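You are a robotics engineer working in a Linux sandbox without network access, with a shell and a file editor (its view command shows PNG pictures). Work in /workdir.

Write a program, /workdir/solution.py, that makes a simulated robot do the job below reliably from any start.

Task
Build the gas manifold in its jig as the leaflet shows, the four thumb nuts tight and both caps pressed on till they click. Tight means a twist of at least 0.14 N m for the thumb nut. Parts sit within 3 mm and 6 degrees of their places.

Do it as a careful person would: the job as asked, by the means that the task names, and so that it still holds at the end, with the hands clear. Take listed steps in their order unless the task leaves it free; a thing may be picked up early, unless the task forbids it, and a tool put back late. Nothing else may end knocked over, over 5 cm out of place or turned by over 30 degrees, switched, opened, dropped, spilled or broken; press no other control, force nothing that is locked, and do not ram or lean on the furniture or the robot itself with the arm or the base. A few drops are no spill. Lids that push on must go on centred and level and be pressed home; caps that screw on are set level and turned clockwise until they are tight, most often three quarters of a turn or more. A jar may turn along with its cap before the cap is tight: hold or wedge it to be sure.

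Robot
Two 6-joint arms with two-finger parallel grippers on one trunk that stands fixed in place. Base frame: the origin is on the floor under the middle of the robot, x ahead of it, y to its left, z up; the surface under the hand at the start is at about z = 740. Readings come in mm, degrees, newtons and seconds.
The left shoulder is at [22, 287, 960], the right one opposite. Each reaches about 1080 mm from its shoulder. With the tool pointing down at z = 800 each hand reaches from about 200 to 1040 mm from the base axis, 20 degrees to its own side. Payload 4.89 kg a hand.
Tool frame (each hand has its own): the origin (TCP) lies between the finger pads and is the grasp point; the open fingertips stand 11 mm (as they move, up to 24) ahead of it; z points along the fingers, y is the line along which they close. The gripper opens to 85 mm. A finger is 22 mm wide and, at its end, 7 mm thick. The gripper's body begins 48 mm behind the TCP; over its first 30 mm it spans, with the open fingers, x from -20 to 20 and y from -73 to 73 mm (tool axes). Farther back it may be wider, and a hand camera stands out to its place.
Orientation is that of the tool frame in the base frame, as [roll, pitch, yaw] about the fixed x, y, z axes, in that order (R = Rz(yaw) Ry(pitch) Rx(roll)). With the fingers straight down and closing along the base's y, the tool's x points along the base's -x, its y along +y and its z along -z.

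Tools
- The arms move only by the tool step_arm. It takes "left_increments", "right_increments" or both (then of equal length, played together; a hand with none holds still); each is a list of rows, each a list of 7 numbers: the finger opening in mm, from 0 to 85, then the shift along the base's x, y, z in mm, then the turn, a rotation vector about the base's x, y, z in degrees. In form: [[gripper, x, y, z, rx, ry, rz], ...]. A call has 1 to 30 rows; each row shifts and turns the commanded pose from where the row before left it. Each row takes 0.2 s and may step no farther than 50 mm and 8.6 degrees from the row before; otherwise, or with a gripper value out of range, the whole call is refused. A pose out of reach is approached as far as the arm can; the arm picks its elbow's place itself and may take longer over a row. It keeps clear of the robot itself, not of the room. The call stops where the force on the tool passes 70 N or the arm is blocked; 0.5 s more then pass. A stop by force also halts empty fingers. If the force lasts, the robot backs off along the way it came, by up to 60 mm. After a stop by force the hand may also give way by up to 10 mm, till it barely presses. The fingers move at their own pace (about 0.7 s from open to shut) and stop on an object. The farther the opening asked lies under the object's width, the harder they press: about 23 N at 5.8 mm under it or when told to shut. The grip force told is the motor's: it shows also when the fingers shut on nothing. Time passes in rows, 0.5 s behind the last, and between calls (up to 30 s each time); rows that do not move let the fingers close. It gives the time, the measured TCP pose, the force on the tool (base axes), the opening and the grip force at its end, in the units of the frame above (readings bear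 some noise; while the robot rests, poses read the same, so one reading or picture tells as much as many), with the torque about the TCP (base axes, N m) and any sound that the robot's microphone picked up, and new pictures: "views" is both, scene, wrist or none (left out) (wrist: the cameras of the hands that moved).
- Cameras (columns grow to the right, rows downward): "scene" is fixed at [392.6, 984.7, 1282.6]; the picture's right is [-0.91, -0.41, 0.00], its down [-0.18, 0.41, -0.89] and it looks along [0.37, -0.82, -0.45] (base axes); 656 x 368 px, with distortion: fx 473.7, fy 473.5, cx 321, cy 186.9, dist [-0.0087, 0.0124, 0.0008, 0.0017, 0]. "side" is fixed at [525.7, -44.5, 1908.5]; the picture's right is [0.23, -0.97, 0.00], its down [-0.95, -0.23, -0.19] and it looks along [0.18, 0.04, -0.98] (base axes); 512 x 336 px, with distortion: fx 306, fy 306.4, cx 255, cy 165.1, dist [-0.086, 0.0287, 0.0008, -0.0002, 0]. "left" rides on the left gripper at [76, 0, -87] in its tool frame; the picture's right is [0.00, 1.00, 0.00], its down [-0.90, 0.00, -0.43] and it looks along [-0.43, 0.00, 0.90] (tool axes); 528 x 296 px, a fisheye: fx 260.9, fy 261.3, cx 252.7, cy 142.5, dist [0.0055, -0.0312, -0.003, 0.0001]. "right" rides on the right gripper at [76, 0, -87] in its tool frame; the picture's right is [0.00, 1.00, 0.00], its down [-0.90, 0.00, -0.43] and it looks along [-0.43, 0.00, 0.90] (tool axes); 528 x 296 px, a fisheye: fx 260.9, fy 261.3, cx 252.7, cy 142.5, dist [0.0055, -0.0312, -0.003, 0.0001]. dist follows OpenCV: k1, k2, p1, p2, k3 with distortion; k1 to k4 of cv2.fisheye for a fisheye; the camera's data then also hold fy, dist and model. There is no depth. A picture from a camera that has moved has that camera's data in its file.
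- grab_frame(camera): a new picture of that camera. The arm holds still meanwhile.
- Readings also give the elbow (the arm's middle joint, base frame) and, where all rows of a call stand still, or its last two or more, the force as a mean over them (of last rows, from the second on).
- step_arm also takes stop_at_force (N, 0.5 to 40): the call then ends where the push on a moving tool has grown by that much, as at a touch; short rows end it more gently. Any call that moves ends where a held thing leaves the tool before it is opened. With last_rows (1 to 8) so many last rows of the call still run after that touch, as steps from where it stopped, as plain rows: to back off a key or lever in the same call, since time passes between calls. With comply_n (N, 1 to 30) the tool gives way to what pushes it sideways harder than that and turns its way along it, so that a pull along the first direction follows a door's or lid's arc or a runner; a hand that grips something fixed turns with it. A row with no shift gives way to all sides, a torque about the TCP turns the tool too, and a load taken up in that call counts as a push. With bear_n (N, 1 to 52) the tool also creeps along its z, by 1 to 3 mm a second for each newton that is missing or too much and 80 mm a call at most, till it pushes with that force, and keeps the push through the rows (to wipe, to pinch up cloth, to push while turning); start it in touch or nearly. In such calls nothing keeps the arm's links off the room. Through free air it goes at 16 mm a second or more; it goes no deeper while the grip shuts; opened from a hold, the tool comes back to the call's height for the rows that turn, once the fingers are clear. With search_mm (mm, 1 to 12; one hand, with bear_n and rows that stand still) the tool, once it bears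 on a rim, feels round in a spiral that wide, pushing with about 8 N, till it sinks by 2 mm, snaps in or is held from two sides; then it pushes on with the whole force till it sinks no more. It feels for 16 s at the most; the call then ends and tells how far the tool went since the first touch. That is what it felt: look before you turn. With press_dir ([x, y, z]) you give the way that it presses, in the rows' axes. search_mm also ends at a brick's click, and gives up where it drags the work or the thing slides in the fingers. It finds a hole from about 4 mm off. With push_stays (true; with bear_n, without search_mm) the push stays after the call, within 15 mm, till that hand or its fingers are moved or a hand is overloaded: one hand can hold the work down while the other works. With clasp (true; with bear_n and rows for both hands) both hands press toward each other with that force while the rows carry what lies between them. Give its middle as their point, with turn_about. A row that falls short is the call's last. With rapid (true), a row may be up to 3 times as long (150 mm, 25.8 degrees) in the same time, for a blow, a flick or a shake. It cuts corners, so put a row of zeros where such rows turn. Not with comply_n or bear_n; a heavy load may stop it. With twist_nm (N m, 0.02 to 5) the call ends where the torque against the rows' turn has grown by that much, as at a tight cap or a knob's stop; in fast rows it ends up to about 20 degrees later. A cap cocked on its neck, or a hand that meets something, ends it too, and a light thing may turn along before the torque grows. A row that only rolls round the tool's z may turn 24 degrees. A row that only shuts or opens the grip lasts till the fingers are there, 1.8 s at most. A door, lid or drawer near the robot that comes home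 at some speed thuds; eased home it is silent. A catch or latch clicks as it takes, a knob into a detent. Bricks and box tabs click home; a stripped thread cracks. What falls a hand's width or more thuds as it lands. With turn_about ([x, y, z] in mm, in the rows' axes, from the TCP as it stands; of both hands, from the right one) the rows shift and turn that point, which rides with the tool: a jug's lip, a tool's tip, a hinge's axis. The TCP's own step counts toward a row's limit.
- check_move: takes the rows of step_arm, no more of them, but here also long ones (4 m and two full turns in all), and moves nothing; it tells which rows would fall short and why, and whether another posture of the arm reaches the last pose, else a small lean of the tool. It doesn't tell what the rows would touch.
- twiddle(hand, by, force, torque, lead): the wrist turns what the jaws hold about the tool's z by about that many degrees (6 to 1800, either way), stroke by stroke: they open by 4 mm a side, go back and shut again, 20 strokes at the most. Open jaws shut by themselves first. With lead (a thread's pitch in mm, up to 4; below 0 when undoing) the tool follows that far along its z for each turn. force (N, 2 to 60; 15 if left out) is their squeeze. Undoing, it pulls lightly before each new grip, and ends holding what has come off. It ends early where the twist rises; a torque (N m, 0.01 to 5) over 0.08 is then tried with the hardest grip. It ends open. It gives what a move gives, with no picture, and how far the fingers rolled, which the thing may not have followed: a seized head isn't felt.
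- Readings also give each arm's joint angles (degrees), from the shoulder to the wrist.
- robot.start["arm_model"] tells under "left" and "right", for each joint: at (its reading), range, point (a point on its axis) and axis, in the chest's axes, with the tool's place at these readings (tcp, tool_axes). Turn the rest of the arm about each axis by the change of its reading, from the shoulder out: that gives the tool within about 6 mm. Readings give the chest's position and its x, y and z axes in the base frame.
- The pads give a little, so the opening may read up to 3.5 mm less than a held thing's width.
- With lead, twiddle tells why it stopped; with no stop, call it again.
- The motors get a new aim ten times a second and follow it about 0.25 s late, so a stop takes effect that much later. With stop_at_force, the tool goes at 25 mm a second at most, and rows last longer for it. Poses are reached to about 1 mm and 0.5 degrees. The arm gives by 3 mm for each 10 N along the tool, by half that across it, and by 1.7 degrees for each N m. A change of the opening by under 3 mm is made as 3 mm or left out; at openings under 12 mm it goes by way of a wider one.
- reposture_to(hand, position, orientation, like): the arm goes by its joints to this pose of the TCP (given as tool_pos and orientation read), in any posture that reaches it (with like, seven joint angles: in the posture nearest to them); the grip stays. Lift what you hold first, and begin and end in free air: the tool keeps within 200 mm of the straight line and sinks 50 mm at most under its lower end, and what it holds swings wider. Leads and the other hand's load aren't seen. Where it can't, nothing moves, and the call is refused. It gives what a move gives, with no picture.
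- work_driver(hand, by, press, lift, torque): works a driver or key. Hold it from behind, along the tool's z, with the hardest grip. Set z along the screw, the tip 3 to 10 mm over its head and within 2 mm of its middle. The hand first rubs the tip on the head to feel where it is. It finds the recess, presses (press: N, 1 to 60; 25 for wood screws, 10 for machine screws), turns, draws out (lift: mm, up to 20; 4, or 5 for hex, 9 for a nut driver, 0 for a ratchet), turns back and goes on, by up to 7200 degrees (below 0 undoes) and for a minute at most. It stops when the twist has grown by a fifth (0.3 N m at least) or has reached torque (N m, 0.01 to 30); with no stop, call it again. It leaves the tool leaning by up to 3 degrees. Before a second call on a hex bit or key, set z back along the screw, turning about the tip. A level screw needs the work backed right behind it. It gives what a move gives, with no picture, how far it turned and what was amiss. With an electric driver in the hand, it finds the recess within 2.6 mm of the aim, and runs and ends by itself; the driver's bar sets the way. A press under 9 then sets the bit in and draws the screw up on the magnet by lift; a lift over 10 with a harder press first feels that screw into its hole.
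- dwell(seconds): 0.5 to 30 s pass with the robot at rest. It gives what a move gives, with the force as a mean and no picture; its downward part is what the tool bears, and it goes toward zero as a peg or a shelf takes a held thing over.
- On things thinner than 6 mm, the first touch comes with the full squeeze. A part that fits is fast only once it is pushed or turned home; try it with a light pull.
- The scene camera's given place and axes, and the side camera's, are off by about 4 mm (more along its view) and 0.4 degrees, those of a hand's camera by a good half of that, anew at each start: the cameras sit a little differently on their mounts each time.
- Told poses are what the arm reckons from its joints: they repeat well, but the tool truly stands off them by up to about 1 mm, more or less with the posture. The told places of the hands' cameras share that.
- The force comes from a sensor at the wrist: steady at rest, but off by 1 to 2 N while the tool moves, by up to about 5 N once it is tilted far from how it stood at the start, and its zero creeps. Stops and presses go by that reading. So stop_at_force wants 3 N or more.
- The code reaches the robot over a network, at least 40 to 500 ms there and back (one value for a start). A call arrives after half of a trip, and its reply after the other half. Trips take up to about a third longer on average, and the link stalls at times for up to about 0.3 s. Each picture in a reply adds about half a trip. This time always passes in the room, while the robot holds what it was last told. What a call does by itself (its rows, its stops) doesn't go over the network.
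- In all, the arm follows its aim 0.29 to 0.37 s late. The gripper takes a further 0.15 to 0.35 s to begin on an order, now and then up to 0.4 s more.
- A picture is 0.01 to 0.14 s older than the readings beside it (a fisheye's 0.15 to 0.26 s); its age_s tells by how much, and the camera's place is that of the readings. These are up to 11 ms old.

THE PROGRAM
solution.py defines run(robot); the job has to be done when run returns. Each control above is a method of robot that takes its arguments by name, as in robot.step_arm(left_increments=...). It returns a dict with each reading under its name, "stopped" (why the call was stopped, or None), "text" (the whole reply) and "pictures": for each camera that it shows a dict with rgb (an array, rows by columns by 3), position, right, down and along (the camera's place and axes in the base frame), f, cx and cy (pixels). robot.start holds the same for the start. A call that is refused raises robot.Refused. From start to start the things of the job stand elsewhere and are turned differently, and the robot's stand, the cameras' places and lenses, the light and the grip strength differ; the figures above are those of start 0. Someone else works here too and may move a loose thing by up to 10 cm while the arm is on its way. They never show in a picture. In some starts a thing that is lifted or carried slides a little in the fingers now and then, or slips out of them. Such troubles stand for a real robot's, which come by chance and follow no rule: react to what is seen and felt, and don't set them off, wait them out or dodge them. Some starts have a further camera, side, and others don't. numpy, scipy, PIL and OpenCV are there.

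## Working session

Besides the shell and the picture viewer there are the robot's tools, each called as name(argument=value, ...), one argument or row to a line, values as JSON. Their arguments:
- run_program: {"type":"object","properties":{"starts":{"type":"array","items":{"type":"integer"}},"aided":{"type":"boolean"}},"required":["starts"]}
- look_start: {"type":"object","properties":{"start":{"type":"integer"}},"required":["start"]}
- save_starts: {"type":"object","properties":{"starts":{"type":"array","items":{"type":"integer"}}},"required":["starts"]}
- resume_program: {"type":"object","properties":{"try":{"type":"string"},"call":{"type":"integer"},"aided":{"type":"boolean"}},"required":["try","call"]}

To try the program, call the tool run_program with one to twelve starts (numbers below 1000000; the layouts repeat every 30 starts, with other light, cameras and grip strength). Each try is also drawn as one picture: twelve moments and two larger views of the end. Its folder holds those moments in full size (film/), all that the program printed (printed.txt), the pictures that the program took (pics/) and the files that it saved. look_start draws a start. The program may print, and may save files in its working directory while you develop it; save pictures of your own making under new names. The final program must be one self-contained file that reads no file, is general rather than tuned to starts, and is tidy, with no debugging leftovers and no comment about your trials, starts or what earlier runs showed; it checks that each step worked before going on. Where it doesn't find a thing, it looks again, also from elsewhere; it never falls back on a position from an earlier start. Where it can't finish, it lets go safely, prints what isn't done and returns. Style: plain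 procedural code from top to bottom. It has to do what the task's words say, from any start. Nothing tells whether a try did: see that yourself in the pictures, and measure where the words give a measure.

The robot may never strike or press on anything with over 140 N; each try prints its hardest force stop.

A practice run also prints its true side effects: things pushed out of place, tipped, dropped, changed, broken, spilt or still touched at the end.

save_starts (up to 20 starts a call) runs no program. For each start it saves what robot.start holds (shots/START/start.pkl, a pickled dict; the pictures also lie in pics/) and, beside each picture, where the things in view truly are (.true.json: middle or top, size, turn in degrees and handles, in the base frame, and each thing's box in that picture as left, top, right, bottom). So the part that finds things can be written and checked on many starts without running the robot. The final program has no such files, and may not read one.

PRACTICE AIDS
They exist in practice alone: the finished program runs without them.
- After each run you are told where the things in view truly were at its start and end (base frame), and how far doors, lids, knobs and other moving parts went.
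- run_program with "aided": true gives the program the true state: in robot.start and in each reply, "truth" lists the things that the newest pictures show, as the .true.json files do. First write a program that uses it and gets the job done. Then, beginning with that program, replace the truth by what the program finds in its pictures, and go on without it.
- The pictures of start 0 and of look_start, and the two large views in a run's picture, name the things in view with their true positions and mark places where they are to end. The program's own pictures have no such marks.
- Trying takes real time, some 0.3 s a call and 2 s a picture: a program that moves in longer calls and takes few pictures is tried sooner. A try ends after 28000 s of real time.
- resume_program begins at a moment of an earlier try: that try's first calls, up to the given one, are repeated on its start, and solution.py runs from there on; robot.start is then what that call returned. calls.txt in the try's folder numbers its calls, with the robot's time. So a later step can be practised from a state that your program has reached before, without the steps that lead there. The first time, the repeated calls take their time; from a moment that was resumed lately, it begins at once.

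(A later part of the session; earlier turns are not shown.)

```bash
cd /workdir; cat src/c_vision.py
```

```text
# ---------------------------------------------------------------- pictures

def project(view, points):
    q = (np.asarray(points, float) - view["pose"][:3, 3]) @ view["pose"][:3, :3]
    radius = np.hypot(q[..., 0], q[..., 1]) + 1e-9
    theta = np.arctan2(radius, q[..., 2])
    bent = theta * np.polyval(view["bend"], np.minimum(theta, 1.4) ** 2)
    return q[..., :2] * (bent / radius)[..., None] * view["focal"] + view["centre"]


def at_height(view, pixels, z):
    """The points at height z that these pixels show."""
    m = (np.asarray(pixels, float) - view["centre"]) / view["focal"]
    theta = bent = np.hypot(m[..., 0], m[..., 1]) + 1e-9
    for _ in range(5):
        theta = bent / np.polyval(view["bend"], np.minimum(theta, 1.4) ** 2)
    rays = np.concatenate([m * (np.sin(theta) / bent)[..., None], np.cos(theta)[..., None]], -1)
    rays = rays @ view["pose"][:3, :3].T
    eye = view["pose"][:3, 3]
    return eye + rays * ((z - eye[2]) / np.minimum(rays[..., 2], -0.05))[..., None]


def pixel_size(view, point):
    return max(distance(point, view["pose"][:3, 3]), 50) / view["focal"][0]


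def sample(image, pixels):
    pixels = pixels.astype(np.float32).reshape(len(pixels), -1, 2)
    return cv2.remap(image.astype(np.float32, copy=False), pixels[..., 0], pixels[..., 1], cv2.INTER_LINEAR)


def grown(mask, pixels):
    return cv2.dilate(mask.astype(np.uint8), np.ones((2 * pixels + 1,) * 2, np.uint8)) > 0


def draw(body, pixels, size):
    """The silhouette of a body whose skin lies at these pixels."""
    mask = np.zeros(size, np.uint8)
    for piece in np.split(np.round(pixels * 8).astype(np.int32), body["skin_cuts"]):
        cv2.fillConvexPoly(mask, cv2.convexHull(piece), 1, cv2.LINE_8, 3)
    return mask > 0


def silhouette(view, body, where):
    return draw(body, project(view, apply(where, body["skin"])), view["lens"].shape)


def crop(image, corner, size):
    """A window of the image, with zeros where it reaches past the edge."""
    shift = np.float32([[1, 0, -corner[0]], [0, 1, -corner[1]]])
    return cv2.warpAffine(image, shift, (int(size[0]), int(size[1])), flags=cv2.INTER_NEAREST)


def aim_view(view):
    """Sets the camera's pose from the told one and the arm's calibration, and leaves out the fingers."""
    arm = view["arm"]
    view["pose"] = shifted(view["told"] @ arm["mount"], arm["offset"] - arm["bias"])
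    view["tool"] = shifted(view["told_tool"], arm["offset"])
    hand = silhouette(view, gripper(round(view["opening"]))["in_view"], view["tool"])
    view["usable"] = view["free"] = view["lens"] & ~grown(hand, 4)


def against_table(rgb, table):
    """Lightness, warmth and redness against the table's colour. A channel at its limit is taken to be no
    darker than the table's would be, so that an overexposed table still passes for table."""
    levels = np.log(rgb + 12) - table
    r, g, b = np.moveaxis(levels + ramp(rgb, 244, 251) * np.maximum(levels[..., :1] - levels, 0), -1, 0)
    return np.stack([(r + g + b) / 3, (r + g) / 2 - b, r - g], -1).astype(np.float32)


def table_colour(seen, last):
    """The commonest bluish grey among these pixels, as logarithms, starting from the last one found."""
    levels = np.log(seen[(seen.max(1) < 246) & (seen.min(1) > 60)] + 12)
    if last is None:
        warm = levels @ (0.5, 0.5, -1)
        last = np.median(levels[np.abs(warm - np.percentile(warm[warm > -0.25], 30)) < 0.04], 0)
    for _ in range(4):
        alike = levels[(np.abs((levels - last) @ [(0.5, 1), (0.5, -1), (-1, 0)]) < 0.04).all(1)]
        last = np.median(alike, 0) if len(alike) > 1000 else last
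    light, warm, _ = against_table(seen, last).T
    light = light[(np.abs(warm) < 0.04) & (light > -1)]
    return last + (np.median(light) if len(light) > 1500 else 0)


def make_view(arm, picture):
    """A picture with its colours measured against the table top."""
    left, _, right = np.linalg.svd(np.array([picture[axis] for axis in ("right", "down", "along")]).T)
    rgb = cv2.GaussianBlur(picture["rgb"].astype(np.float32), (0, 0), 0.6)
    pixels = np.stack(np.meshgrid(np.arange(rgb.shape[1]), np.arange(rgb.shape[0])), -1)
    view = {"arm": arm, "told": pose(picture["position"], left @ right), "opening": arm["opening"],
            "told_tool": shifted(arm["tool"], -arm["offset"]), "bend": np.r_[picture["dist"][::-1], 1],
            "focal": np.array([picture["f"], picture["fy"]]), "centre": np.array([picture["cx"], picture["cy"]])}
    view["lens"] = np.pad(np.linalg.norm(pixels[2:-2, 2:-2] - view["centre"], axis=2) < 0.99 * picture["f"], 2)
    aim_view(view)
    ground = at_height(view, pixels[::2, ::2], TABLE)
    near = view["usable"][::2, ::2] & (np.abs(ground[..., 0] - 830) < 230) & (np.abs(ground[..., 1] - 50) < 550)
    arm["table"] = table_colour(rgb[::2, ::2][near], arm["table"])
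    view["colours"] = against_table(rgb, arm["table"])
    _, warm, red = cv2.split(view["colours"])
    view["blue"] = warm < -0.3
    view["red"] = painted(1 - np.exp(-red), 0.35) * (warm < 1.6 * red)
    view["glare"], view["clipped"] = rgb[..., 0] > 243, rgb.max(2) > 243
    view["bare"] = (np.abs(view["colours"]) < (0.5, 0.04, 0.04)).all(2) * (1 - 0.5 * view["glare"])
    return view


def painted(strength, least):
    """1 where a colour has over half the strength of the patch that it belongs to, else 0."""
    return ramp(strength / np.maximum(cv2.dilate(strength, np.ones((5, 5), np.uint8)), least), 0.35, 0.65)


def mark_parts(view):
    """Adds maps of where the picture shows parts, by their paint, and leaves out all but the table."""
    light, warm, red = cv2.split(view["colours"])
    pixels = np.stack(np.meshgrid(np.arange(light.shape[1]), np.arange(light.shape[0])), -1)
    ground = at_height(view, pixels, TABLE)
    view["usable"] &= heights_at(grown(world["top"], 22), ground)
    view["rim"] = ~heights_at(world["top"], ground)
    view["usable"] &= ~grown(silhouette(view, LEAFLET, world["leaflet"]), 5)
    around = cv2.medianBlur((255 * ramp(np.where(view["usable"], light, 1), 0, 1)).astype(np.uint8), 61) / 255
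    size = int(24 * view["focal"][0] / max(view["pose"][2, 3] - TABLE, 100)) | 1
    peaks = cv2.morphologyEx(light, cv2.MORPH_TOPHAT, cv2.getStructuringElement(cv2.MORPH_ELLIPSE, (size, size)))
    over, glare = warm.copy(), np.maximum(ramp(light - around, 0.08, 0.16), view["glare"] * ramp(peaks, 0.03, 0.07))
    for body, where in ((JIG, world["jig"]), (TRAY, world["tray"])):
        plate = grown(silhouette(view, body, where), 2)
        white = warm[plate & view["usable"] & ~view["clipped"] & (np.abs(warm - 0.08) < 0.12)]
        over -= cv2.blur(plate.astype(np.float32), (3, 3)) * (np.median(white) if len(white) > 200 else 0.12)
        glare = glare * ~grown(plate, 2)
    dark = painted(np.minimum(-light, 1.6), 1.6) * (warm > -0.12)
    for outline in cv2.findContours((view["red"] > 0.9).astype(np.uint8), cv2.RETR_EXTERNAL, cv2.CHAIN_APPROX_SIMPLE)[0]:
        cv2.fillConvexPoly(view["red"], cv2.convexHull(outline), 1)
    view["green"] = painted(1 - np.exp(red), 0.35) * ramp(warm, -0.25, -0.1)
    view["yellow"] = painted(1 - np.exp(-warm), 0.6) * grown(warm > 0.6 - 0.8 * np.minimum(light + 0.3, 0), 3)
    view["brass"] = view["black"] = np.max([painted(np.minimum(over, 0.5), 0.13), dark, glare], 0).astype(np.float32)
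    view["seeds"] = {"brass": (over > 0.12) & (np.abs(red) < 0.25) & (light > -0.9), "black": dark > 0.5}
    mask_things([view], [])


def mask_things(views, things, paint=None):
    """Leaves out of the views these things and the table's rim, as far as they could be taken for this paint."""
    dull = paint in ("brass", "black", None)
    for view in views:
        covered = np.zeros_like(view["usable"])
        for thing in things:
            its = PARTS[thing["kind"]]
            if dull or paint == its["paint"]:
                covered |= silhouette(view, its["body"], thing["pose"])
        view["free"] = view["usable"] & ~grown(covered, 3) & ~(view["rim"] & dull)
        view["known"] = (view["free"] & ~view["blue"]).astype(np.float32)


def find_edges(view, body, where, reach, paint):
    """Looks across the body's edges in the picture: of a part only the outline, of a fixture all."""
    eye = view["pose"][:3, 3]
    points, outward = visible_edges(body, apply(inverse(where), eye), paint is not None)
    points, outward = apply(where, points), outward @ where[:3, :3].T
    pixels = project(view, points)
    keep = sample(view["free"], pixels)[:, 0] > 0.99 if len(points) else np.zeros(0, bool)
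    if paint:
        back = inverse(world["jig"])
        keep[keep] = ~hidden(JIG_BLOCKS, apply(back, points[keep]), apply(back, eye))
    if keep.sum() < 4:
        return None
    points, outward, pixels = points[keep], outward[keep], pixels[keep]
    jacobian = np.stack([project(view, points + 0.1 * axis) - pixels for axis in np.eye(3)], 2) * 10
    along = unit(np.einsum("nij,nj->ni", jacobian, np.cross(outward, unit(eye - points))))
    across = np.c_[-along[:, 1], along[:, 0]]
    across *= np.sign(np.einsum("ni,nij,nj->n", across, jacobian, outward))[:, None]
    reach = max(1.5, reach / pixel_size(view, points.mean(0)))
    steps = np.arange(-np.ceil(reach) - 1, np.ceil(reach) + 1.1, 0.5)
    lines = pixels[:, None] + steps[:, None] * across[:, None]
    profile = sum(sample(view["colours"], lines + k * along[:, None]) for k in (-1, 0, 1)) / 3
    slope = np.linalg.norm((profile[:, 2:] - profile[:, :-2]) * (1, 2.5, 1.5), axis=2)
    middle, steps, lines = slope[:, 1:-1], steps[2:-2], lines[:, 2:-2]
    score = np.minimum(middle, 0.2 + 0.1 * middle) * ((middle >= slope[:, 2:]) & (middle > slope[:, :-2]))
    trust = ramp(middle, 0.03, 0.12)
    if paint:
        inner, outer = lines - 1.2 * across[:, None], lines + 3 * across[:, None]
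        trust *= ramp(sample(view[paint], inner) - sample(view[paint], outer), 0.2, 0.7)
        trust *= sample(view["free"], outer)
    score *= trust * np.exp(-0.8 * (steps / reach) ** 2)
    row, best = np.arange(len(points)), score.argmax(1)
    a, b, c = (slope[row, best + k] for k in range(3))
    offsets = steps[best] + np.clip(0.25 * (a - c) / np.minimum(a - 2 * b + c, -1e-6), -0.3, 0.3)
    return points, np.einsum("ni,nij->nj", across, jacobian), offsets, trust[row, best] * (score[row, best] > 0), reach


def fit(body, where, views, spread, reaches, paint=None, axes=np.eye(3), calibrate=False):
    """Moves the body's pose till its edges lie on the pictures'. spread: how far it may be off, per axis.

    The arm's own error lets each view slide a little against the last one.
    With calibrate, the camera's place on the hand is fitted too.
    """
    arm, wrists = views[-1]["arm"], [apply(view["tool"], -WRIST * UP) for view in views]
    slack = [min(0.03 + 0.003 * distance(wrist, wrists[-1]), 0.7) if view["arm"] is arm else 1.2
             for view, wrist in zip(views, wrists)]
    spread = np.r_[spread, np.repeat((3, 0.4) if calibrate else (0, 0), 3), np.repeat(slack, 3)] + 1e-4
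    total = np.zeros(len(spread))
    for reach in reaches:
        centre, rows = apply(where, body["middle"]), []
        for i, view in enumerate(views):
            found = find_edges(view, body, where, reach, paint)
            if found:
                points, gain, offsets, trust, pixels = found
                eye, camera = view["pose"][:3, 3], view["pose"][:3, :3]
                slide = np.zeros((len(points), 3 * len(views)))
                slide[:, 3 * i:3 * i + 3] = gain
                rows.append(np.c_[gain @ axes, np.radians(np.cross(points - centre, gain) @ axes), -gain @ camera,
                                  np.radians(np.cross(gain, points - eye) @ camera), slide,
                                  offsets, trust, np.full(len(points), pixels)])
        if not rows:
            break
        rows = np.vstack(rows)
        matrix, (offsets, trust, pixels) = rows[:, :-3], rows[:, -3:].T
        step = np.zeros(len(spread))
        for scale in (1, 0.6, 0.4, 0.3, 0.3):
            weighted = matrix.T * trust / (1 + ((offsets - matrix @ step) / (scale * pixels)) ** 2)
            step = np.linalg.solve(weighted @ matrix + np.diag(spread ** -2), weighted @ offsets - total / spread ** 2)
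        total[:12] += step[:12]
        where = shifted(turned_about(where, axes @ step[3:6], centre), axes @ step[:3])
        if calibrate:
            arm["mount"] = arm["mount"] @ pose(step[6:9], turn(step[9:12]))
            for view in views:
                aim_view(view)
    return where


def cover(kind, where, view, play):
    """Lays a part's silhouette on the picture's marks, up to play mm off its place.

    Gives the shared, the joint and the visible area as shares of the silhouette, and the level shift.
    """
    body, centre = PARTS[kind]["body"], apply(where, PARTS[kind]["body"]["middle"])
    pixels, scale = project(view, apply(where, body["skin"])), pixel_size(view, centre)
    ring, play = int(7 / scale) + 2, int(round(play / scale))
    corner = np.floor(pixels.min(0)).astype(int) - ring
    size = np.minimum(np.ceil(pixels.max(0)).astype(int) + ring - corner, 900)
    inside = draw(body, pixels - corner, size[::-1]).astype(np.float32)
    known, marks = (crop(view[name], corner - play, size + 2 * play) for name in ("known", PARTS[kind]["paint"]))
    marks *= known
    gain = cv2.matchTemplate(2 * marks - known, inside, cv2.TM_CCORR)
    gain -= 0.01 * np.hypot(*(np.indices(gain.shape) - play))
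    row, column = np.unravel_index(gain.argmax(), gain.shape)
    known, marks = (image[row:row + size[1], column:column + size[0]] for image in (known, marks))
    areas = np.array([(marks * inside).sum(), (known * inside + marks * (grown(inside, ring) - inside)).sum(),
                      (known * inside).sum()]) / (inside.sum() + 1)
    return areas, at_height(view, project(view, centre) + (column - play, row - play), centre[2]) - centre


def overlap(kind, where, views):
    """How well a part in this pose and the pictures cover each other, from 0 to 1, and how much of it shows."""
    both, either, shown = sum(cover(kind, where, view, 1 + 1.2 * pixel_size(view, where[:3, 3]))[0] for view in views)
    return both / (either + 0.05), shown


def detail(kind, where, views):
    """What share of the edges of a part in this pose the pictures show, inner ones too."""
    found = [find_edges(view, PARTS[kind]["body"], where, 1.0, None) for view in views]
    return np.concatenate([[0]] + [trust * np.exp(-(offsets / reach) ** 2 / 2)
                                   for _, _, offsets, trust, reach in filter(None, found)]).mean()


# ---------------------------------------------------------------- the table seen from above

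MAP_CORNER, MAP_SIZE = np.array([400, -850]), (950, 1700)


def heights_at(heights, points):
    cells = np.clip(np.round(points[..., :2] - MAP_CORNER), 0, np.subtract(MAP_SIZE, 1)).astype(int)
    return heights[cells[..., 0], cells[..., 1]]


def add_heights(heights, body, where):
< truncated lines 274-275 >
...uts"])):
        low = np.clip(np.floor(skin.min(0)[:2] - MAP_CORNER) - 1, 0, MAP_SIZE).astype(int)
        high = np.clip(np.ceil(skin.max(0)[:2] - MAP_CORNER) + 2, 0, MAP_SIZE).astype(int)
        window = np.s_[low[0]:high[0], low[1]:high[1]]
        normals = planes[:, :3] @ where[:3, :3].T
        offsets = planes[:, 3] + normals @ where[:3, 3] + 0.7 * np.hypot(normals[:, 0], normals[:, 1])
        rise = np.where(np.abs(normals[:, 2]) < 1e-4, 1e-4, normals[:, 2])
        z = (offsets - (np.moveaxis(np.mgrid[window], 0, -1) + MAP_CORNER) @ normals[:, :2].T) / rise
        top, bottom = z[..., rise > 0].min(2), z[..., rise < 0].max(2)
        heights[window] = np.maximum(heights[window], np.where(top >= bottom, np.minimum(top, skin[:, 2].max()), 0))


def fixtures():
    return [(body, world[name]) for name, body in (("jig", JIG), ("leaflet", LEAFLET), ("tray", TRAY)) if name in world]


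def obstacles(without=None):
    """Height maps of all that is in the way: as it is, widened by a little, and widened by more."""
    close = world["fixed"].copy()
    for thing in world["things"]:
        if thing is not without:
            add_heights(close, PARTS[thing["kind"]]["body"], thing["pose"])
    return [cv2.dilate(close, np.ones((size, size), np.uint8)) for size in (1, 5, 15)]


def plan_view(views, marks, z):
    """The mean of the views' marks on a 3 mm grid at height z. What is washed out counts for little."""
    cells = np.moveaxis(np.mgrid[:MAP_SIZE[0]:3, :MAP_SIZE[1]:3], 0, -1) + MAP_CORNER
    points = np.dstack([cells, np.full(cells.shape[:2], z)])
    hits = looks = 0
    for view, marked in zip(views, marks):
        pixels, weights = project(view, points), view["free"] * (1 - 0.8 * view["glare"])
        steep = angle(points - view["pose"][:3, 3], -UP) < 62
        hits = hits + steep * sample(marked * weights, pixels)
        looks = looks + steep * sample(weights, pixels)
    return (hits / np.maximum(looks, 0.2)).astype(np.float32)


def match_plan(plan, body, yaws):
    """Where the body's footprint lies in a plan view, and how well it matches."""
    best = -1, None
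    for yaw in yaws:
        footprint = draw(body, apply(yawed(yaw), body["skin"])[:, 1::-1] / 3 + 120, (240, 240))
        rows, columns = np.nonzero(grown(footprint, 6))
        window = np.s_[rows.min():rows.max() + 1, columns.min():columns.max() + 1]
        ring = grown(footprint, 6) & ~footprint
        template = (footprint / footprint.sum() - ring / ring.sum())[window].astype(np.float32)
        scores = cv2.matchTemplate(plan, template, cv2.TM_CCORR)
        cell = np.unravel_index(scores.argmax(), scores.shape) - np.array([rows.min(), columns.min()]) + 120
        if scores.max() > best[0]:
            best = scores.max(), yawed(yaw, (*(MAP_CORNER + 3 * cell), TABLE))
    return best


def find_fixture(name, body, footprint, views, plan):
    score, where = match_plan(plan, footprint, range(-40, 41, 2))
    if score > 0.3:
        world[name] = fit(body, where, views, (8, 8, 0, 0, 0, 4), (8, 6, 4, 3))
    return score > 0.3


def find_jig(views):
    return find_fixture("jig", JIG, JIG_BLOCKS, views, plan_view(views, [v["blue"] for v in views], TABLE + 19))


def calibrate(views):
    """Fits each camera's place on its hand, and shifts each arm's readings so that both agree on the jig.

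    The bias is the part of the camera's told place against the tool's that doesn't turn with the hand.
    """
    start = world["jig"]
    for arm in world["arms"]:
        own = [view for view in views if view["arm"] is arm]
        turning = np.vstack([np.c_[view["told_tool"][:3, :3], np.eye(3)] for view in own])
        apart = np.concatenate([(view["told"] - view["told_tool"])[:3, 3] for view in own])
        arm["bias"] = np.linalg.lstsq(turning, apart, rcond=None)[0][3:]
        for view in own:
            aim_view(view)
        seen = fit(JIG_BLOCKS, start, own, (4, 4, 3, 0.1, 0.1, 1), (10, 7, 5, 3, 2), "blue", calibrate=True)
        seen = fit(JIG, seen, own, (4, 4, 3, 0.1, 0.1, 1), (1.5, 1.2, 0.8, 0.8), calibrate=True)
        if arm is world["arms"][0]:
            world["jig"] = pose((*seen[:2, 3], TABLE), turn(turn_vector(seen[:3, :3]) * UP))
        arm["offset"] = world["jig"][:3, 3] - seen[:3, 3]
        arm["tool"] = shifted(arm["tool"], arm["offset"])
        for view in own:
            aim_view(view)


def map_table(views):
    """Finds the table top, and on it the leaflet's stand and the tray."""
    bare = plan_view(views, [view["bare"] for view in views], TABLE)
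    patches = ndimage.label(~grown(bare < 0.4, 1))[0]
    inner = ~grown(patches != np.bincount(patches[patches > 0]).argmax(), 4)
    top = np.zeros(MAP_SIZE, np.uint8)
    cv2.fillConvexPoly(top, cv2.convexHull(cv2.findNonZero(inner.astype(np.uint8))) * 3, 1)
    world["top"] = grown(top, 6)
    red = plan_view(views, [view["red"] for view in views], TABLE + PEG_SHOULDER + 2)
    for name, body, marks, plan in (("leaflet", LEAFLET, LEAFLET, 1 - bare), ("tray", TRAY, TRAY_SEALS, red),
                                    (None,) * 4):
        world["fixed"] = np.full(MAP_SIZE, TABLE, np.float32)
        for known, where in fixtures():
            add_heights(world["fixed"], known, where)
        vacant = (world["top"] & ~grown(world["fixed"] > TABLE, 6))[::3, ::3]
        if name and not find_fixture(name, body, marks, views, (plan * vacant).astype(np.float32)):
            return False
    return True


# ---------------------------------------------------------------- finding parts

def lowest(kind, rotation):
    return (PARTS[kind]["body"]["skin"] @ rotation[2]).min()


def nearest_rest(kind, where):
    """The way of lying that this pose is closest to, and by what rotation vector it gets there."""
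    its = PARTS[kind]
    options = [(way, where[:3, :3] @ own[:3, :3] @ way["down"]) for way in its["rests"] for own in its["turns"]]
    way, down = min(options, key=lambda option: option[1][2])
    return way, swing(down, -UP)


def tidied(kind, where):
    """The same pose, with a round part turned about its axis till its y is level, and a seal face up."""
    if PARTS[kind]["symmetry"] > 90:
        return where
    if kind == "seal" and where[2, 2] < 0:
        where = where @ pose(4 * UP, turn(180 * X))
    z = where[:3, 2]
    y = unit(np.cross(UP, z)) if abs(z[2]) < 0.9999 else unit(np.cross(z, X))
    return pose(where[:3, 3], np.c_[np.cross(y, z), y, z])


def supports(kind, point, radius=16):
    """Heights of the surfaces that a part near this point may lie on."""
    around = heights_at(world["fixed"], point[:2] + radius * np.mgrid[-1:1:31j, -1:1:31j].reshape(2, -1).T)
    levels, counts = np.unique(np.round(around - TABLE), return_counts=True)
    levels = set(levels[counts > 0.05 * len(around)]) or {0}
    if kind == "seal" and TRAY_TOP in levels:
        levels.add(PEG_SHOULDER)
    if abs(apply(inverse(world["jig"]), point)[0]) < 60 and PLATE_TOP in levels:
        levels.add(VALVE_TOP)
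    return TABLE + np.array(sorted(levels))


def refine(kind, where, views, reaches=(4, 2.5, 1.5)):
    """Fits a part's pose: lying on a level surface, or leaning if the pictures clearly say so.

    Gives its merit against other poses, its score and the pose.
    """
    body, paint = PARTS[kind]["body"], PARTS[kind]["paint"]
    free = tidied(kind, fit(body, tidied(kind, where), views, (6, 6, 3, 8, 8, 20), reaches + (1,), paint))
    middle = apply(free, body["middle"])
    propped = len(supports(kind, middle, body["radius"])) > 1 or any(
        np.linalg.norm(apply(thing["pose"], PARTS[thing["kind"]]["body"]["points"]) - middle, axis=1).min()
        < body["radius"] + 3 for thing in world["things"])
    options = [(free, 0.03 + 0.02 * pixel_size(views[-1], middle) if propped else 0.2)]
    way, righting = nearest_rest(kind, free)
    level = turned_about(free, righting, middle)
    bottom = level[2, 3] + lowest(kind, level[:3, :3])
    for z in sorted(supports(kind, middle), key=lambda z: abs(z - bottom))[:2]:
        on_ray = at_height(views[-1], project(views[-1], middle), middle[2] + z - bottom)
        lying = fit(body, shifted(level, on_ray - middle), views, (4, 4, 0.3, 0, 0, 10), (3, 1.5, 1), paint)
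        options.append((tidied(kind, lying), 0.2 * (z not in supports(kind, apply(lying, body["middle"]), 4))))
    rare = 0.015 * way["rank"] * max(1, 2 * pixel_size(views[-1], middle))
    scores = [(overlap(kind, option, views)[0] - doubt - rare, option) for option, doubt in options]
    return max(((score + 0.3 * detail(kind, option, views), score, option) for score, option in scores),
               key=lambda result: result[0])


def best_views(views, point, count=3):
    """The nearest views by one arm that show this point, the newest last."""
    def cost(view):
        around = project(view, point + 12 * np.r_[np.eye(3), -np.eye(3)])
        return pixel_size(view, point) / (sample(view["usable"], around).mean() ** 2 + 1e-6)
    costs = [cost(view) for view in views]
    arm = views[np.argmin(costs)]["arm"]
    order = [i for i in np.argsort(costs) if views[i]["arm"] is arm and costs[i] <= 2.5 * min(costs)]
    return [views[i] for i in sorted(order[:count])]


def guesses_at(kind, point, view, views, tumbled):
    """The likeliest poses of a part about this point, for each way that it may lie."""
    its, guesses = PARTS[kind], []
    downs = [way["down"] for way in its["rests"]]
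    if tumbled:
        downs = [d for d in unit(np.mgrid[-1:2, -1:2, -1:2].reshape(3, -1).T)
                 if d.any() and (its["symmetry"] > 90 or d[1] == 0 <= d[0])]
    for down in downs:
        options = []
        for yaw in range(0, its["symmetry"] if abs(down[2]) > 0.99 else 360, 15):
            rotation = turn(yaw * UP) @ turn(swing(down, -UP))
            middle = rotation @ its["body"]["middle"]
            for z in supports(kind, point) - lowest(kind, rotation):
                where = pose(at_height(view, project(view, point), z + middle[2]) - middle, rotation)
                (both, either, _), shift = cover(kind, where, view, 0.5 * its["body"]["radius"])
                options.append((both / (either + 0.05), shifted(where, shift)))
        options.sort(key=lambda option: -option[0])
        guesses += sorted([(overlap(kind, where, views)[0], kind, where) for _, where in options[:5]],
                          key=lambda guess: -guess[0])[:3]
    return guesses


def best_fit(guesses, views, reaches):
    _, score, where, kind = max(((*refine(kind, where, views, reaches), kind) for _, kind, where in guesses),
                                key=lambda result: result[0])
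    shown = max(overlap(kind, where, [view])[1] for view in views)
    return {"score": score, "shown": shown, "kind": kind, "pose": where, "seat": None,
            "found_with": world["last_view"]}


def identify(kinds, point, view, views):
    """The part and pose that best explain the marks that this view shows round the point."""
    views, guesses = best_views(views, point), []
    for tumbled in (False, True):
        guesses += [guess for kind in kinds for guess in guesses_at(kind, point, view, views, tumbled)]
        guesses.sort(key=lambda guess: -guess[0])
        thing = best_fit([guess for guess in guesses[:7] if guess[0] >= guesses[0][0] - 0.15], views, (5, 3, 1.5))
        if not 0.4 < thing["score"] < 0.65:
            break
    return thing


def fit_pipe(poses, near, views, reaches):
    """The best fit in the near views from these poses, each first slid about. The inlet tells which way it lies."""
    def inlet_shown(where):
        marks = np.concatenate([view["black"][silhouette(view, PIPE_INLET, where) & view["free"]] for view in views])
        return (marks.sum() + 15) / (len(marks) + 50)

    things = []
    for where in poses:
        for way in (np.cross(where[:3, 1], UP) / 2, where[:3, 1]):
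            where = max((shifted(where, shift * way) for shift in range(-36, 37, 6)),
                        key=lambda option: overlap("pipe", option, near)[0])
        things.append(best_fit([(0, "pipe", where)], near, reaches))
    return max(things, key=lambda thing: thing["score"] + 0.3 * inlet_shown(thing["pose"]))


def identify_pipe(views):
    """The pipe is the one long dark line, on the table or on the jig."""
    tube, marks, lines = shape([rod(1, (0, 0), -188, 188, 8)], spacing=50.0), [v["seeds"]["black"] for v in views], []
    for height in (TUBE, 34, 50):
        score, line = match_plan(plan_view(views, marks, TABLE + height), tube, range(0, 180, 2))
        lines.append((score, shifted(line, height * UP)))
    line = max(lines, key=lambda option: option[0])[1]
    poses = [line @ yawed(yaw) @ pose(rotation=turn(swing(way["down"], -UP))) @ pose((0, 12, -TUBE))
             for way in PARTS["pipe"]["rests"] for yaw in (0, 180)]
    return fit_pipe(poses, best_views(views, line[:3, 3], 5), views, (12, 6, 3, 2))


def blobs(view, paint):
    """Middles of the patches of this paint that no known thing explains, each with how far off it is."""
    marks = (view[paint] > 0.5) & view["free"]
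    seeds = view["seeds"].get(paint, marks) & marks
    count, labels, stats, middles = cv2.connectedComponentsWithStats(marks.astype(np.uint8))
    strong = np.bincount(labels[seeds], minlength=count)
    cut = np.bincount(labels[grown(~view["free"], 1)], minlength=count) > 0
    for i in np.flatnonzero(strong > 5):
        point = at_height(view, middles[i], TABLE + 12)
        scale = pixel_size(view, point)
        if strong[i] * scale ** 2 > (70 if paint == "brass" else 40) and scale < 2.1:
            yield scale * (1 + cut[i]), point


def surplus(kind):
    """How many more parts of this kind are known than the job needs."""
    return sum(thing["kind"] == kind for thing in world["things"]) - sum(seat["kind"] == kind for seat in world["seats"])


def find_things(views):
    """Adds the parts that these views show and that are not known yet."""
    things = world["things"]
    if surplus("pipe") < 0 and len(views) > 3:
        mask_things(views, things)
        things += [thing for thing in [identify_pipe(views)] if thing["score"] > 0.5]
    for paint in ("red", "green", "yellow", "brass"):
        kinds = [kind for kind, its in PARTS.items() if its["paint"] == paint]
        mask_things(views, things, paint)
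        tried = []
        for _, point, view in sorted([(*blob, view) for view in views for blob in blobs(view, paint)],
                                     key=lambda patch: patch[0]):
            if sum(distance(point, other) < 15 for other in tried) > 1 or \
                    not any(distance(point, other) < 4 for _, other in blobs(view, paint)):
                continue
            tried.append(point)
            thing = identify(kinds, point, view, views)
            if thing["score"] > (0.55 if surplus(thing["kind"]) < 0 else 0.72) and thing["shown"] > 0.45:
                things.append(thing)
                mask_things(views, things, paint)
```

```bash
cd /workdir; cat src/d_arms.py src/e_plan.py
```

```text
# ---------------------------------------------------------------- moving the arms

ARM_ROOT, ARM_LENGTH, ARM_SIDE, WRIST_LINK, WRIST = np.array([60, 420, 0]), 817.2, 134.0, 100.0, 242.0
DOWN = np.diag([-1.0, 1.0, -1.0])
WRIST_BALL = 60 * unit(np.array([(0, 0, -1), (1, 0, -1), (-1, 0, -1), (0, 1, -1), (0, -1, -1), (1, 0, 0)], float))
WIDE_OPEN, GAP = 70, 9


def posture(arm, tools):
    """For tool poses: the reach to spare, the last joint's angle, the wrist's joints and the arm's heading."""
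    mirror = np.array([1, arm["side"], 1])
    root = world["chest"] + ARM_ROOT * mirror
    x, z = tools[..., :3, 0] * mirror, tools[..., :3, 2] * mirror
    wrist = (tools[..., :3, 3] - root) * mirror - WRIST * z
    heading = np.arctan2(wrist[..., 1], wrist[..., 0]) + np.arcsin(ARM_SIDE / np.hypot(wrist[..., 0], wrist[..., 1]))
    ahead = np.stack([np.cos(heading), np.sin(heading), 0 * heading], -1)
    aside = np.cross(UP, ahead)
    link = unit(np.cross(z, aside))
    joint = wrist - WRIST_LINK * link
    spare = ARM_LENGTH - np.hypot((joint * ahead).sum(-1), joint[..., 2])
    roll = np.degrees(np.arctan2((np.cross(link, x) * z).sum(-1), -(link * x).sum(-1)))
    return spare, arm["side"] * roll, np.stack([wrist, joint, joint + 127 * aside], -2) * mirror + root, ahead * mirror


def attitude(tool):
    """A tool pose as x, y, z, tilt about x, tilt about y and yaw: a form that can be interpolated."""
    tilt = swing(-UP, tool[:3, 2])
    level = turn(-tilt) @ tool[:3, :3]
    return np.r_[tool[:3, 3], tilt[:2], np.degrees(np.arctan2(-level[0, 1], level[1, 1]))]


def tools_at(attitudes):
    tilts = Rotation.from_rotvec(attitudes[:, 3:] * (1, 1, 0), degrees=True)
    yaws = Rotation.from_rotvec(attitudes[:, 3:] * UP, degrees=True)
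    tools = np.tile(np.eye(4), (len(attitudes), 1, 1))
    tools[:, :3, :3], tools[:, :3, 3] = (tilts * yaws).as_matrix() @ DOWN, attitudes[:, :3]
    return tools


def hand_at(position, yaw=0, pitch=0):
    return pose(position, turn(yaw * UP) @ turn(-pitch * Y) @ DOWN)


def intrusion(heights, tools, points):
    """How deep points of the tool frame lie under a height map at the most, for each tool pose."""
    placed = points @ np.swapaxes(tools[:, :3, :3], 1, 2) + tools[:, None, :3, 3]
    return (heights_at(heights, placed) - placed[..., 2]).max(1)


def wrist_intrusion(heights, arm, tools):
    placed = posture(arm, tools)[2][:, :, None] + WRIST_BALL
    return (heights_at(heights, placed) - placed[..., 2]).max((1, 2))


def read(reply):
    """Takes over a reply's readings, in the frame that both arms agree on."""
    world["clicked"] |= any(sound in str(reply.get("heard")) for sound in ("snap", "click"))
    for arm in world["arms"]:
        name = arm["name"]
        rotation = Rotation.from_euler("xyz", reply[name + "_orientation"], degrees=True).as_matrix()
        arm["tool"] = pose(np.array(reply[name + "_tool_pos"]) + arm["offset"], rotation)
        arm["opening"] = float(np.clip(reply[name + "_opening"], 0, 85))
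        if arm["load"]:
            arm["load"]["pose"] = arm["tool"] @ arm["hold"]
    return reply


def step(arm, shifts, **options):
    """Plays rows of shifts and turns, and notices when the hand has lost its load."""
    rows = [[float(arm["grip"]), *map(float, shift)] for shift in shifts]
    reply = read(world["robot"].step_arm(**{arm["name"] + "_increments": rows}, **options))
    if arm["load"] and (arm["opening"] < arm["width"] / 2 or "held t" in (reply["stopped"] or "")):
        thing, arm["load"] = arm["load"], None
        forget(thing)
        raise RuntimeError(f"the {thing['kind']} slipped out of the fingers")
    return reply


def set_grip(arm, opening):
    arm["grip"] = opening
    step(arm, np.zeros((1, 6)))


def follow(arm, route, stride=45.0):
    """Goes through these attitudes, starting and ending gently."""
    legs = np.diff(route, axis=0)
    efforts = np.maximum(np.linalg.norm(legs[:, :3], axis=1) / stride,
                         (np.linalg.norm(legs[:, 3:5], axis=1) + np.abs(legs[:, 5])) / 8)
    marks = np.r_[0, np.cumsum(efforts + 1e-6)]
    stages = np.linspace(0, marks[-1], int(marks[-1] // 27) + 2)
    for start, end in zip(stages, stages[1:]):
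        count = int(np.ceil(end - start + 0.9)) + (end - start > 1)
        speeds = np.minimum(np.minimum(np.arange(count) + 1, count - np.arange(count)), 3)
        at = start + (end - start) * np.r_[0, np.cumsum(speeds), speeds.sum()] / speeds.sum()
        tools = tools_at(np.stack([np.interp(at, marks, column) for column in route.T], 1))
        turns = turn_vector(tools[1:, :3, :3] @ np.swapaxes(tools[:-1, :3, :3], 1, 2))
        stopped = step(arm, np.c_[np.diff(tools[:, :3, 3], axis=0), turns])["stopped"]
        if stopped:
            raise RuntimeError(f"the {arm['name']} arm {stopped}")


def ends(arm, goal):
    """The attitudes of the tool and of the goal, with the yaw between them that the last joint can make."""
    start, end = attitude(arm["tool"]), attitude(goal)
    rolled = posture(arm, goal)[1] - posture(arm, arm["tool"])[1]
    end[5] += 360 * round((rolled - (end[5] - start[5])) / 360)
    return np.array([start, end])


def move(arm, goal, stride=20.0):
    follow(arm, ends(arm, goal), stride)


def settle(arm, goal):
    """Corrects the pose till the readings agree with the goal."""
    for _ in range(4):
        if distance(arm["tool"][:2, 3], goal[:2, 3]) < 0.3 and abs(arm["tool"][2, 3] - goal[2, 3]) < 1.5 and \
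                np.linalg.norm(turn_vector(goal[:3, :3] @ arm["tool"][:3, :3].T)) < 0.5:
            return
        move(arm, goal)


def within_reach(arm, route):
    spare, _, _, ahead = posture(arm, tools_at(route))
    return route - np.c_[ahead, 0 * ahead] * np.maximum(4 - spare, 0)[:, None] * 1.1


def lift(arm, shift):
    move(arm, tools_at(within_reach(arm, attitude(shifted(arm["tool"], shift))[None]))[0])


def travel(arm, goal, margin=8.0):
    """Takes the hand over all that is in the way to the goal, or to where it is clear above the goal."""
    wide = obstacles(arm["load"])[2]
    openings = {round(arm["opening"])} if arm["load"] else {round(arm["opening"]), round(arm["grip"])}
    points = [gripper(opening)[piece] for opening in openings for piece in ("tips", "bulk")]
    points = np.vstack(points + ([apply(arm["hold"], PARTS[arm["load"]["kind"]]["body"]["points"])]
                                 if arm["load"] else []))
    start, end = within_reach(arm, ends(arm, goal))
    span, turning = distance(start[:2], end[:2]), distance(start[3:], end[3:])
    share = np.linspace(0, 1, int(span / 10 + turning / 3) + 2)[:, None]
    above = margin + ((18 if arm["load"] else 45) - margin) * ramp(span + turning, 40, 120)
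    routes = []
    for shift, twist in ((share, share), (ramp(share, 0, 0.5), ramp(share, 0.5, 1)),
                         (ramp(share, 0.5, 1), ramp(share, 0, 0.5))):
        route = within_reach(arm, start + (end - start) * np.c_[shift, shift, shift, twist, twist, twist])
        tools = tools_at(route)
        floor = route[:, 2] + np.maximum(intrusion(wide, tools, points), wrist_intrusion(wide, arm, tools))
        heights = ndimage.maximum_filter1d(floor, 5, mode="nearest") + above
        heights = (heights - 0.6 * (span + turning) * np.abs(share - share.T)).max(1)
        route[:, 2] = np.maximum(route[:, 2], heights)
        routes.append((route[:, 2].max() + 25 * (shift is not share), within_reach(arm, route), floor[-1]))
    _, route, floor = min(routes, key=lambda option: option[0])
    stride = 32.0 if arm["load"] else 45.0
    if route[0, 2] > start[2] + 2:
        grip, arm["grip"] = arm["grip"], arm["grip"] if arm["load"] else min(arm["grip"], arm["opening"])
        move(arm, tools_at(route[:1])[0], 20.0)
        arm["grip"] = grip
    end[2] = max(end[2], floor + margin)
    route[0] = ends(arm, goal)[0]
    follow(arm, route, stride)
    if route[-1, 2] > end[2] + 2:
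        move(arm, tools_at(within_reach(arm, end[None]))[0], stride)


def feel(arm, shift, force=4.0, stride=1.5):
    """Shifts the tool slowly, and tells whether it met something on the way."""
    count = int(np.ceil(np.linalg.norm(shift) / stride))
    for done in range(0, count, 30):
        if step(arm, [np.r_[shift / count, 0, 0, 0]] * min(30, count - done), stop_at_force=force)["stopped"]:
            return True
    return False


def descend(arm, goal, above, beyond, force=4.0):
    """Lines up a little above the goal and feels down to it. Gives the height that is left."""
    way = unit(UP - goal[:3, 1] * goal[2, 1])

    def left():
        return (arm["tool"][2, 3] - goal[2, 3]) / way[2]

    move(arm, shifted(goal, max(left(), above) * way))
    if left() > above + 1 and feel(arm, (above - left()) * way, 8.0, 4.0):
        return left()
    settle(arm, shifted(goal, above * way))
    feel(arm, -(left() + beyond) * way, force)
    return left()


def press(arm, force, **search):
    step(arm, np.zeros((4, 6)), bear_n=force, press_dir=[0, 0, -1], **search)


def park(arm):
    place = world["chest"] + (520, 520 * arm["side"], 40)
    if distance(arm["tool"][:3, 3], place) > 20:
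        arm["grip"] = arm["grip"] if arm["load"] else 85
        travel(arm, hand_at(place))


def use(arm):
    """Gets the other arm out of this one's way."""
    for other in world["arms"]:
        if other is not arm:
            park(other)
    return arm


# ---------------------------------------------------------------- choosing grips

def hand_poses(arm, its, where, maps, drop=0.0):
    """The cost of each of a part's grips in each of its turns, for the part in this pose."""
    tools = where @ its["turns"][:, None] @ its["tools"]
    spare, roll, _, _ = posture(arm, tools)
    tilt, slope = angle(tools[..., :3, 2], -UP), np.degrees(np.arcsin(np.minimum(np.abs(tools[..., 2, 1]), 1)))
    costs = (tilt / 35) ** 2 + (slope / 10) ** 2 + 1.5 * ramp(-spare, -40, -10) + 0.4 * (roll / 120) ** 2
    costs[(spare < 5) | (np.abs(roll) > 166) | (tilt > 72) | (slope > 32)] = np.inf
    close, near, wide = maps
    for width in set(its["widths"]):
        index = np.isfinite(costs) & (its["widths"] == width)
        if index.any():
            shut, opened = gripper(round(width)), gripper(round(width + GAP * (width > 0)))
            tips = np.vstack([shut["tips"], opened["tips"]])
            depth, brush = (intrusion(heights, tools[index], tips) for heights in (close, near))
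            bulk = np.maximum(intrusion(near, tools[index], opened["bulk"]), wrist_intrusion(wide, arm, tools[index]))
            clear = (depth < drop - 0.5) & (bulk < drop - 3)
            costs[index] += np.where(clear, 0.15 * np.maximum(depth + 1, 0) + 1.5 * (brush > depth + 1) * (brush > 0)
                                     + ramp(bulk, -12, -3), np.inf)
    return costs


def seat_pose(seat, jig):
    return jig @ pose(seat["place"])


def seat_costs(arm, seat, maps):
    its = PARTS[seat["kind"]]
    return np.where(its["firms"], hand_poses(arm, its, seat_pose(seat, world["jig"]), maps, its["drop"]), np.inf)


def rough_grips(thing):
    """Pinches from all round on a thing as it lies, to fetch it from where no other grip fits."""
    its, back, grips = PARTS[thing["kind"]], inverse(thing["pose"]), []
    points, off_centre = apply(thing["pose"], its["body"]["points"]), min(its["body"]["radius"] / 3, 30)
    for yaw, aside in itertools.product(range(0, 180, 15), (0, off_centre, -off_centre)):
        along, closing, _ = turn(yaw * UP).T
        centre = apply(thing["pose"], its["grips"][0]["centre"]) + aside * along
        across = (points - centre)[np.abs((points - centre) @ along) < 13] @ closing
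        if len(across) < 10 or np.ptp(across) > 62:
            continue
        middle, width = centre + (across.min() + across.max()) / 2 * closing, round(np.ptp(across))
        for tilt in np.radians(np.arange(-48, 49, 12)):
            deepest = (centre[2] - points[:, 2].min() - 1.5 - 11 * abs(np.sin(tilt))) / np.cos(tilt)
            holds = [(min(deepest, depth), 0, width / 6 - depth / 4 + 4 * (aside != 0)) for depth in (8, 2)]
            grips += [dict(grip, tool=back @ grip["tool"], centre=apply(back, middle))
                      for grip in pinches(middle, width, closing, np.degrees([tilt]), holds, firm=False) if deepest > 0]
    return grip_table(grips, 360)


def transfer(arm, thing, its, picks, places, where):
    """The best way for this arm to take the thing and bring it to a pose, given its grips' costs at both ends."""
    totals = its["costs"] + picks.min(0) + places.min(0)
    index = totals.argmin()
    start = thing["pose"] @ its["turns"][picks[:, index].argmin()]
    return {"cost": totals[index], "arm": arm, "thing": thing, "grip": its["grips"][index], "start": start,
            "pick": start @ its["tools"][index], "turn": its["turns"][places[:, index].argmin()], "goal": where}


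def pick_costs(thing, its, maps):
    """For each arm that can take the thing, its grips' costs. Those near to how the hand stands come cheaper."""
    tools, picks = thing["pose"] @ its["turns"][:, None] @ its["tools"], []
    missed = [2.0 * (np.abs(tools - tool)[..., :3, :] < (0.2, 0.2, 0.2, 6)).all((-1, -2)) for tool in world["missed"]]
    for arm in world["arms"]:
        away = np.linalg.norm(tools[..., :2, 3] - arm["tool"][:2, 3], axis=-1) + \
            angle(tools[..., :3, 0], arm["tool"][:3, 0]) + angle(tools[..., :3, 2], arm["tool"][:3, 2])
        picks.append((arm, hand_poses(arm, its, thing["pose"], maps) + ramp(away, 0, 60) + sum(missed)))
    return [(arm, costs) for arm, costs in picks if np.isfinite(costs).any()]


def cheapest(plans):
    return min([plan for plan in plans if np.isfinite(plan["cost"])], key=lambda plan: plan["cost"], default=None)


def lying_at(kind, way, yaw, spot, lean=(0, 0, 0)):
    """The pose of a part that touches the table, with its middle over the spot."""
    rotation = turn(yaw * UP) @ turn(swing(way["down"], -UP)) @ turn(lean)
    middle = rotation @ PARTS[kind]["body"]["middle"]
    return pose((*(spot - middle[:2]), TABLE - lowest(kind, rotation)), rotation)


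def plan_relay(thing, seat, grips, picks, maps):
    """The best way to put a thing down on a free spot, from where it can go on to its seat more easily."""
    kind, its = thing["kind"], PARTS[thing["kind"]]
    now, righting = nearest_rest(kind, thing["pose"])
    rank = now["rank"] + (np.linalg.norm(righting) > 15)
    goal, here = seat_pose(seat, world["jig"]), thing["pose"][:2, 3]
    seating = [seat_costs(arm, seat, maps).min(0) + its["costs"] for arm in world["arms"]]
    taken = grown(maps[2] > TABLE, 10) | grown(~world["top"], 45)
    spots = np.mgrid[650:1030:22, -400:600:40].reshape(2, -1).T
    middle = goal[:2, 3] if kind == "pipe" or rank else world["chest"][:2] + (690, 0)
    spots = spots[np.argsort(np.linalg.norm(spots - middle, axis=1) + 0.5 * np.linalg.norm(spots - here, axis=1))]
    plans, tried = [], []
    ways = [way for way in its["rests"] if way["rank"] < max(rank + (grips is not its), 1)]
    for spot in spots[~heights_at(taken, spots)]:
        poses = [(way, yaw, lying_at(kind, way, yaw, spot)) for way in ways
                 for yaw in range(0, 360 if way["down"][2] > -0.99 else grips["symmetry"], 30)]
        poses = [option for option in poses if not heights_at(taken, apply(option[2], its["body"]["skin"])).any()]
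        if not poses or any(distance(spot, other) < 60 for other in tried):
            continue
        tried.append(spot)
        for way, yaw, lying in poses:
            onward = min((hand_poses(arm, its, lying, maps).min(0) + costs).min()
                         for arm, costs in zip(world["arms"], seating))
            if rank:
                onward = min(onward, 12 + 10 * way["rank"])
            for lean in way["leans"] if np.isfinite(onward) else ():
                release = lying_at(kind, way, yaw, spot, lean)
                for arm, costs in picks:
                    plan = transfer(arm, thing, grips, costs, hand_poses(arm, grips, release, maps, 2.0), release)
                    plans.append(dict(plan, cost=plan["cost"] + onward + np.linalg.norm(lean) / 10, lying=lying))
        if len(tried) >= (2 if cheapest(plans) else 10):
            break
    return cheapest(plans)


def plan_for(seat):
    """The best next move towards filling the seat: straight there if possible, else by way of the table."""
    its, goal, options = PARTS[seat["kind"]], seat_pose(seat, world["jig"]), []
    for thing in loose(seat["kind"]):
        maps = obstacles(thing)
        picks = pick_costs(thing, its, maps)
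        direct = cheapest([transfer(arm, thing, its, costs, seat_costs(arm, seat, maps), goal) for arm, costs in picks])
        rank = not on_jig(thing), not just_seen(thing), direct["cost"] if direct else np.inf
        options.append((rank, thing, picks, maps, direct))
    options.sort(key=lambda option: option[0])
    easy = [option for option in options if option[0][2] < 9]
    for _, thing, picks, maps, direct in options:
        if direct and direct["cost"] < 9:
            return direct
        if picks and (on_jig(thing) or not easy):
            relay = plan_relay(thing, seat, its, picks, maps)
            plan = cheapest([plan for plan in (direct, relay and dict(relay, cost=relay["cost"] + 3)) if plan])
            if plan:
                return plan
    for _, thing, _, maps, _ in options:
        grips = rough_grips(thing)
        picks = pick_costs(thing, grips, maps)
        plan = picks and plan_relay(thing, seat, grips, picks, maps)
        if plan:
            return plan
    return None


def plan_tool(its, where, without=None, drop=0.0):
    """The arm and the tool pose for working on something that stays where it is."""
    maps, plans = obstacles(without), []
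    for arm in world["arms"]:
        tools = where @ its["turns"][:, None] @ its["tools"]
        away = np.linalg.norm(tools[..., :2, 3] - arm["tool"][:2, 3], axis=-1) + \
            angle(tools[..., :3, 0], arm["tool"][:3, 0])
        costs = hand_poses(arm, its, where, maps, drop) + its["costs"] + ramp(away, 0, 300)
        plans.append({"cost": costs.min(), "arm": arm, "tool": tools.reshape(-1, 4, 4)[costs.argmin()]})
    plan = cheapest(plans)
    if not plan:
        raise RuntimeError("no arm can get there")
    return use(plan["arm"]), plan["tool"]
```

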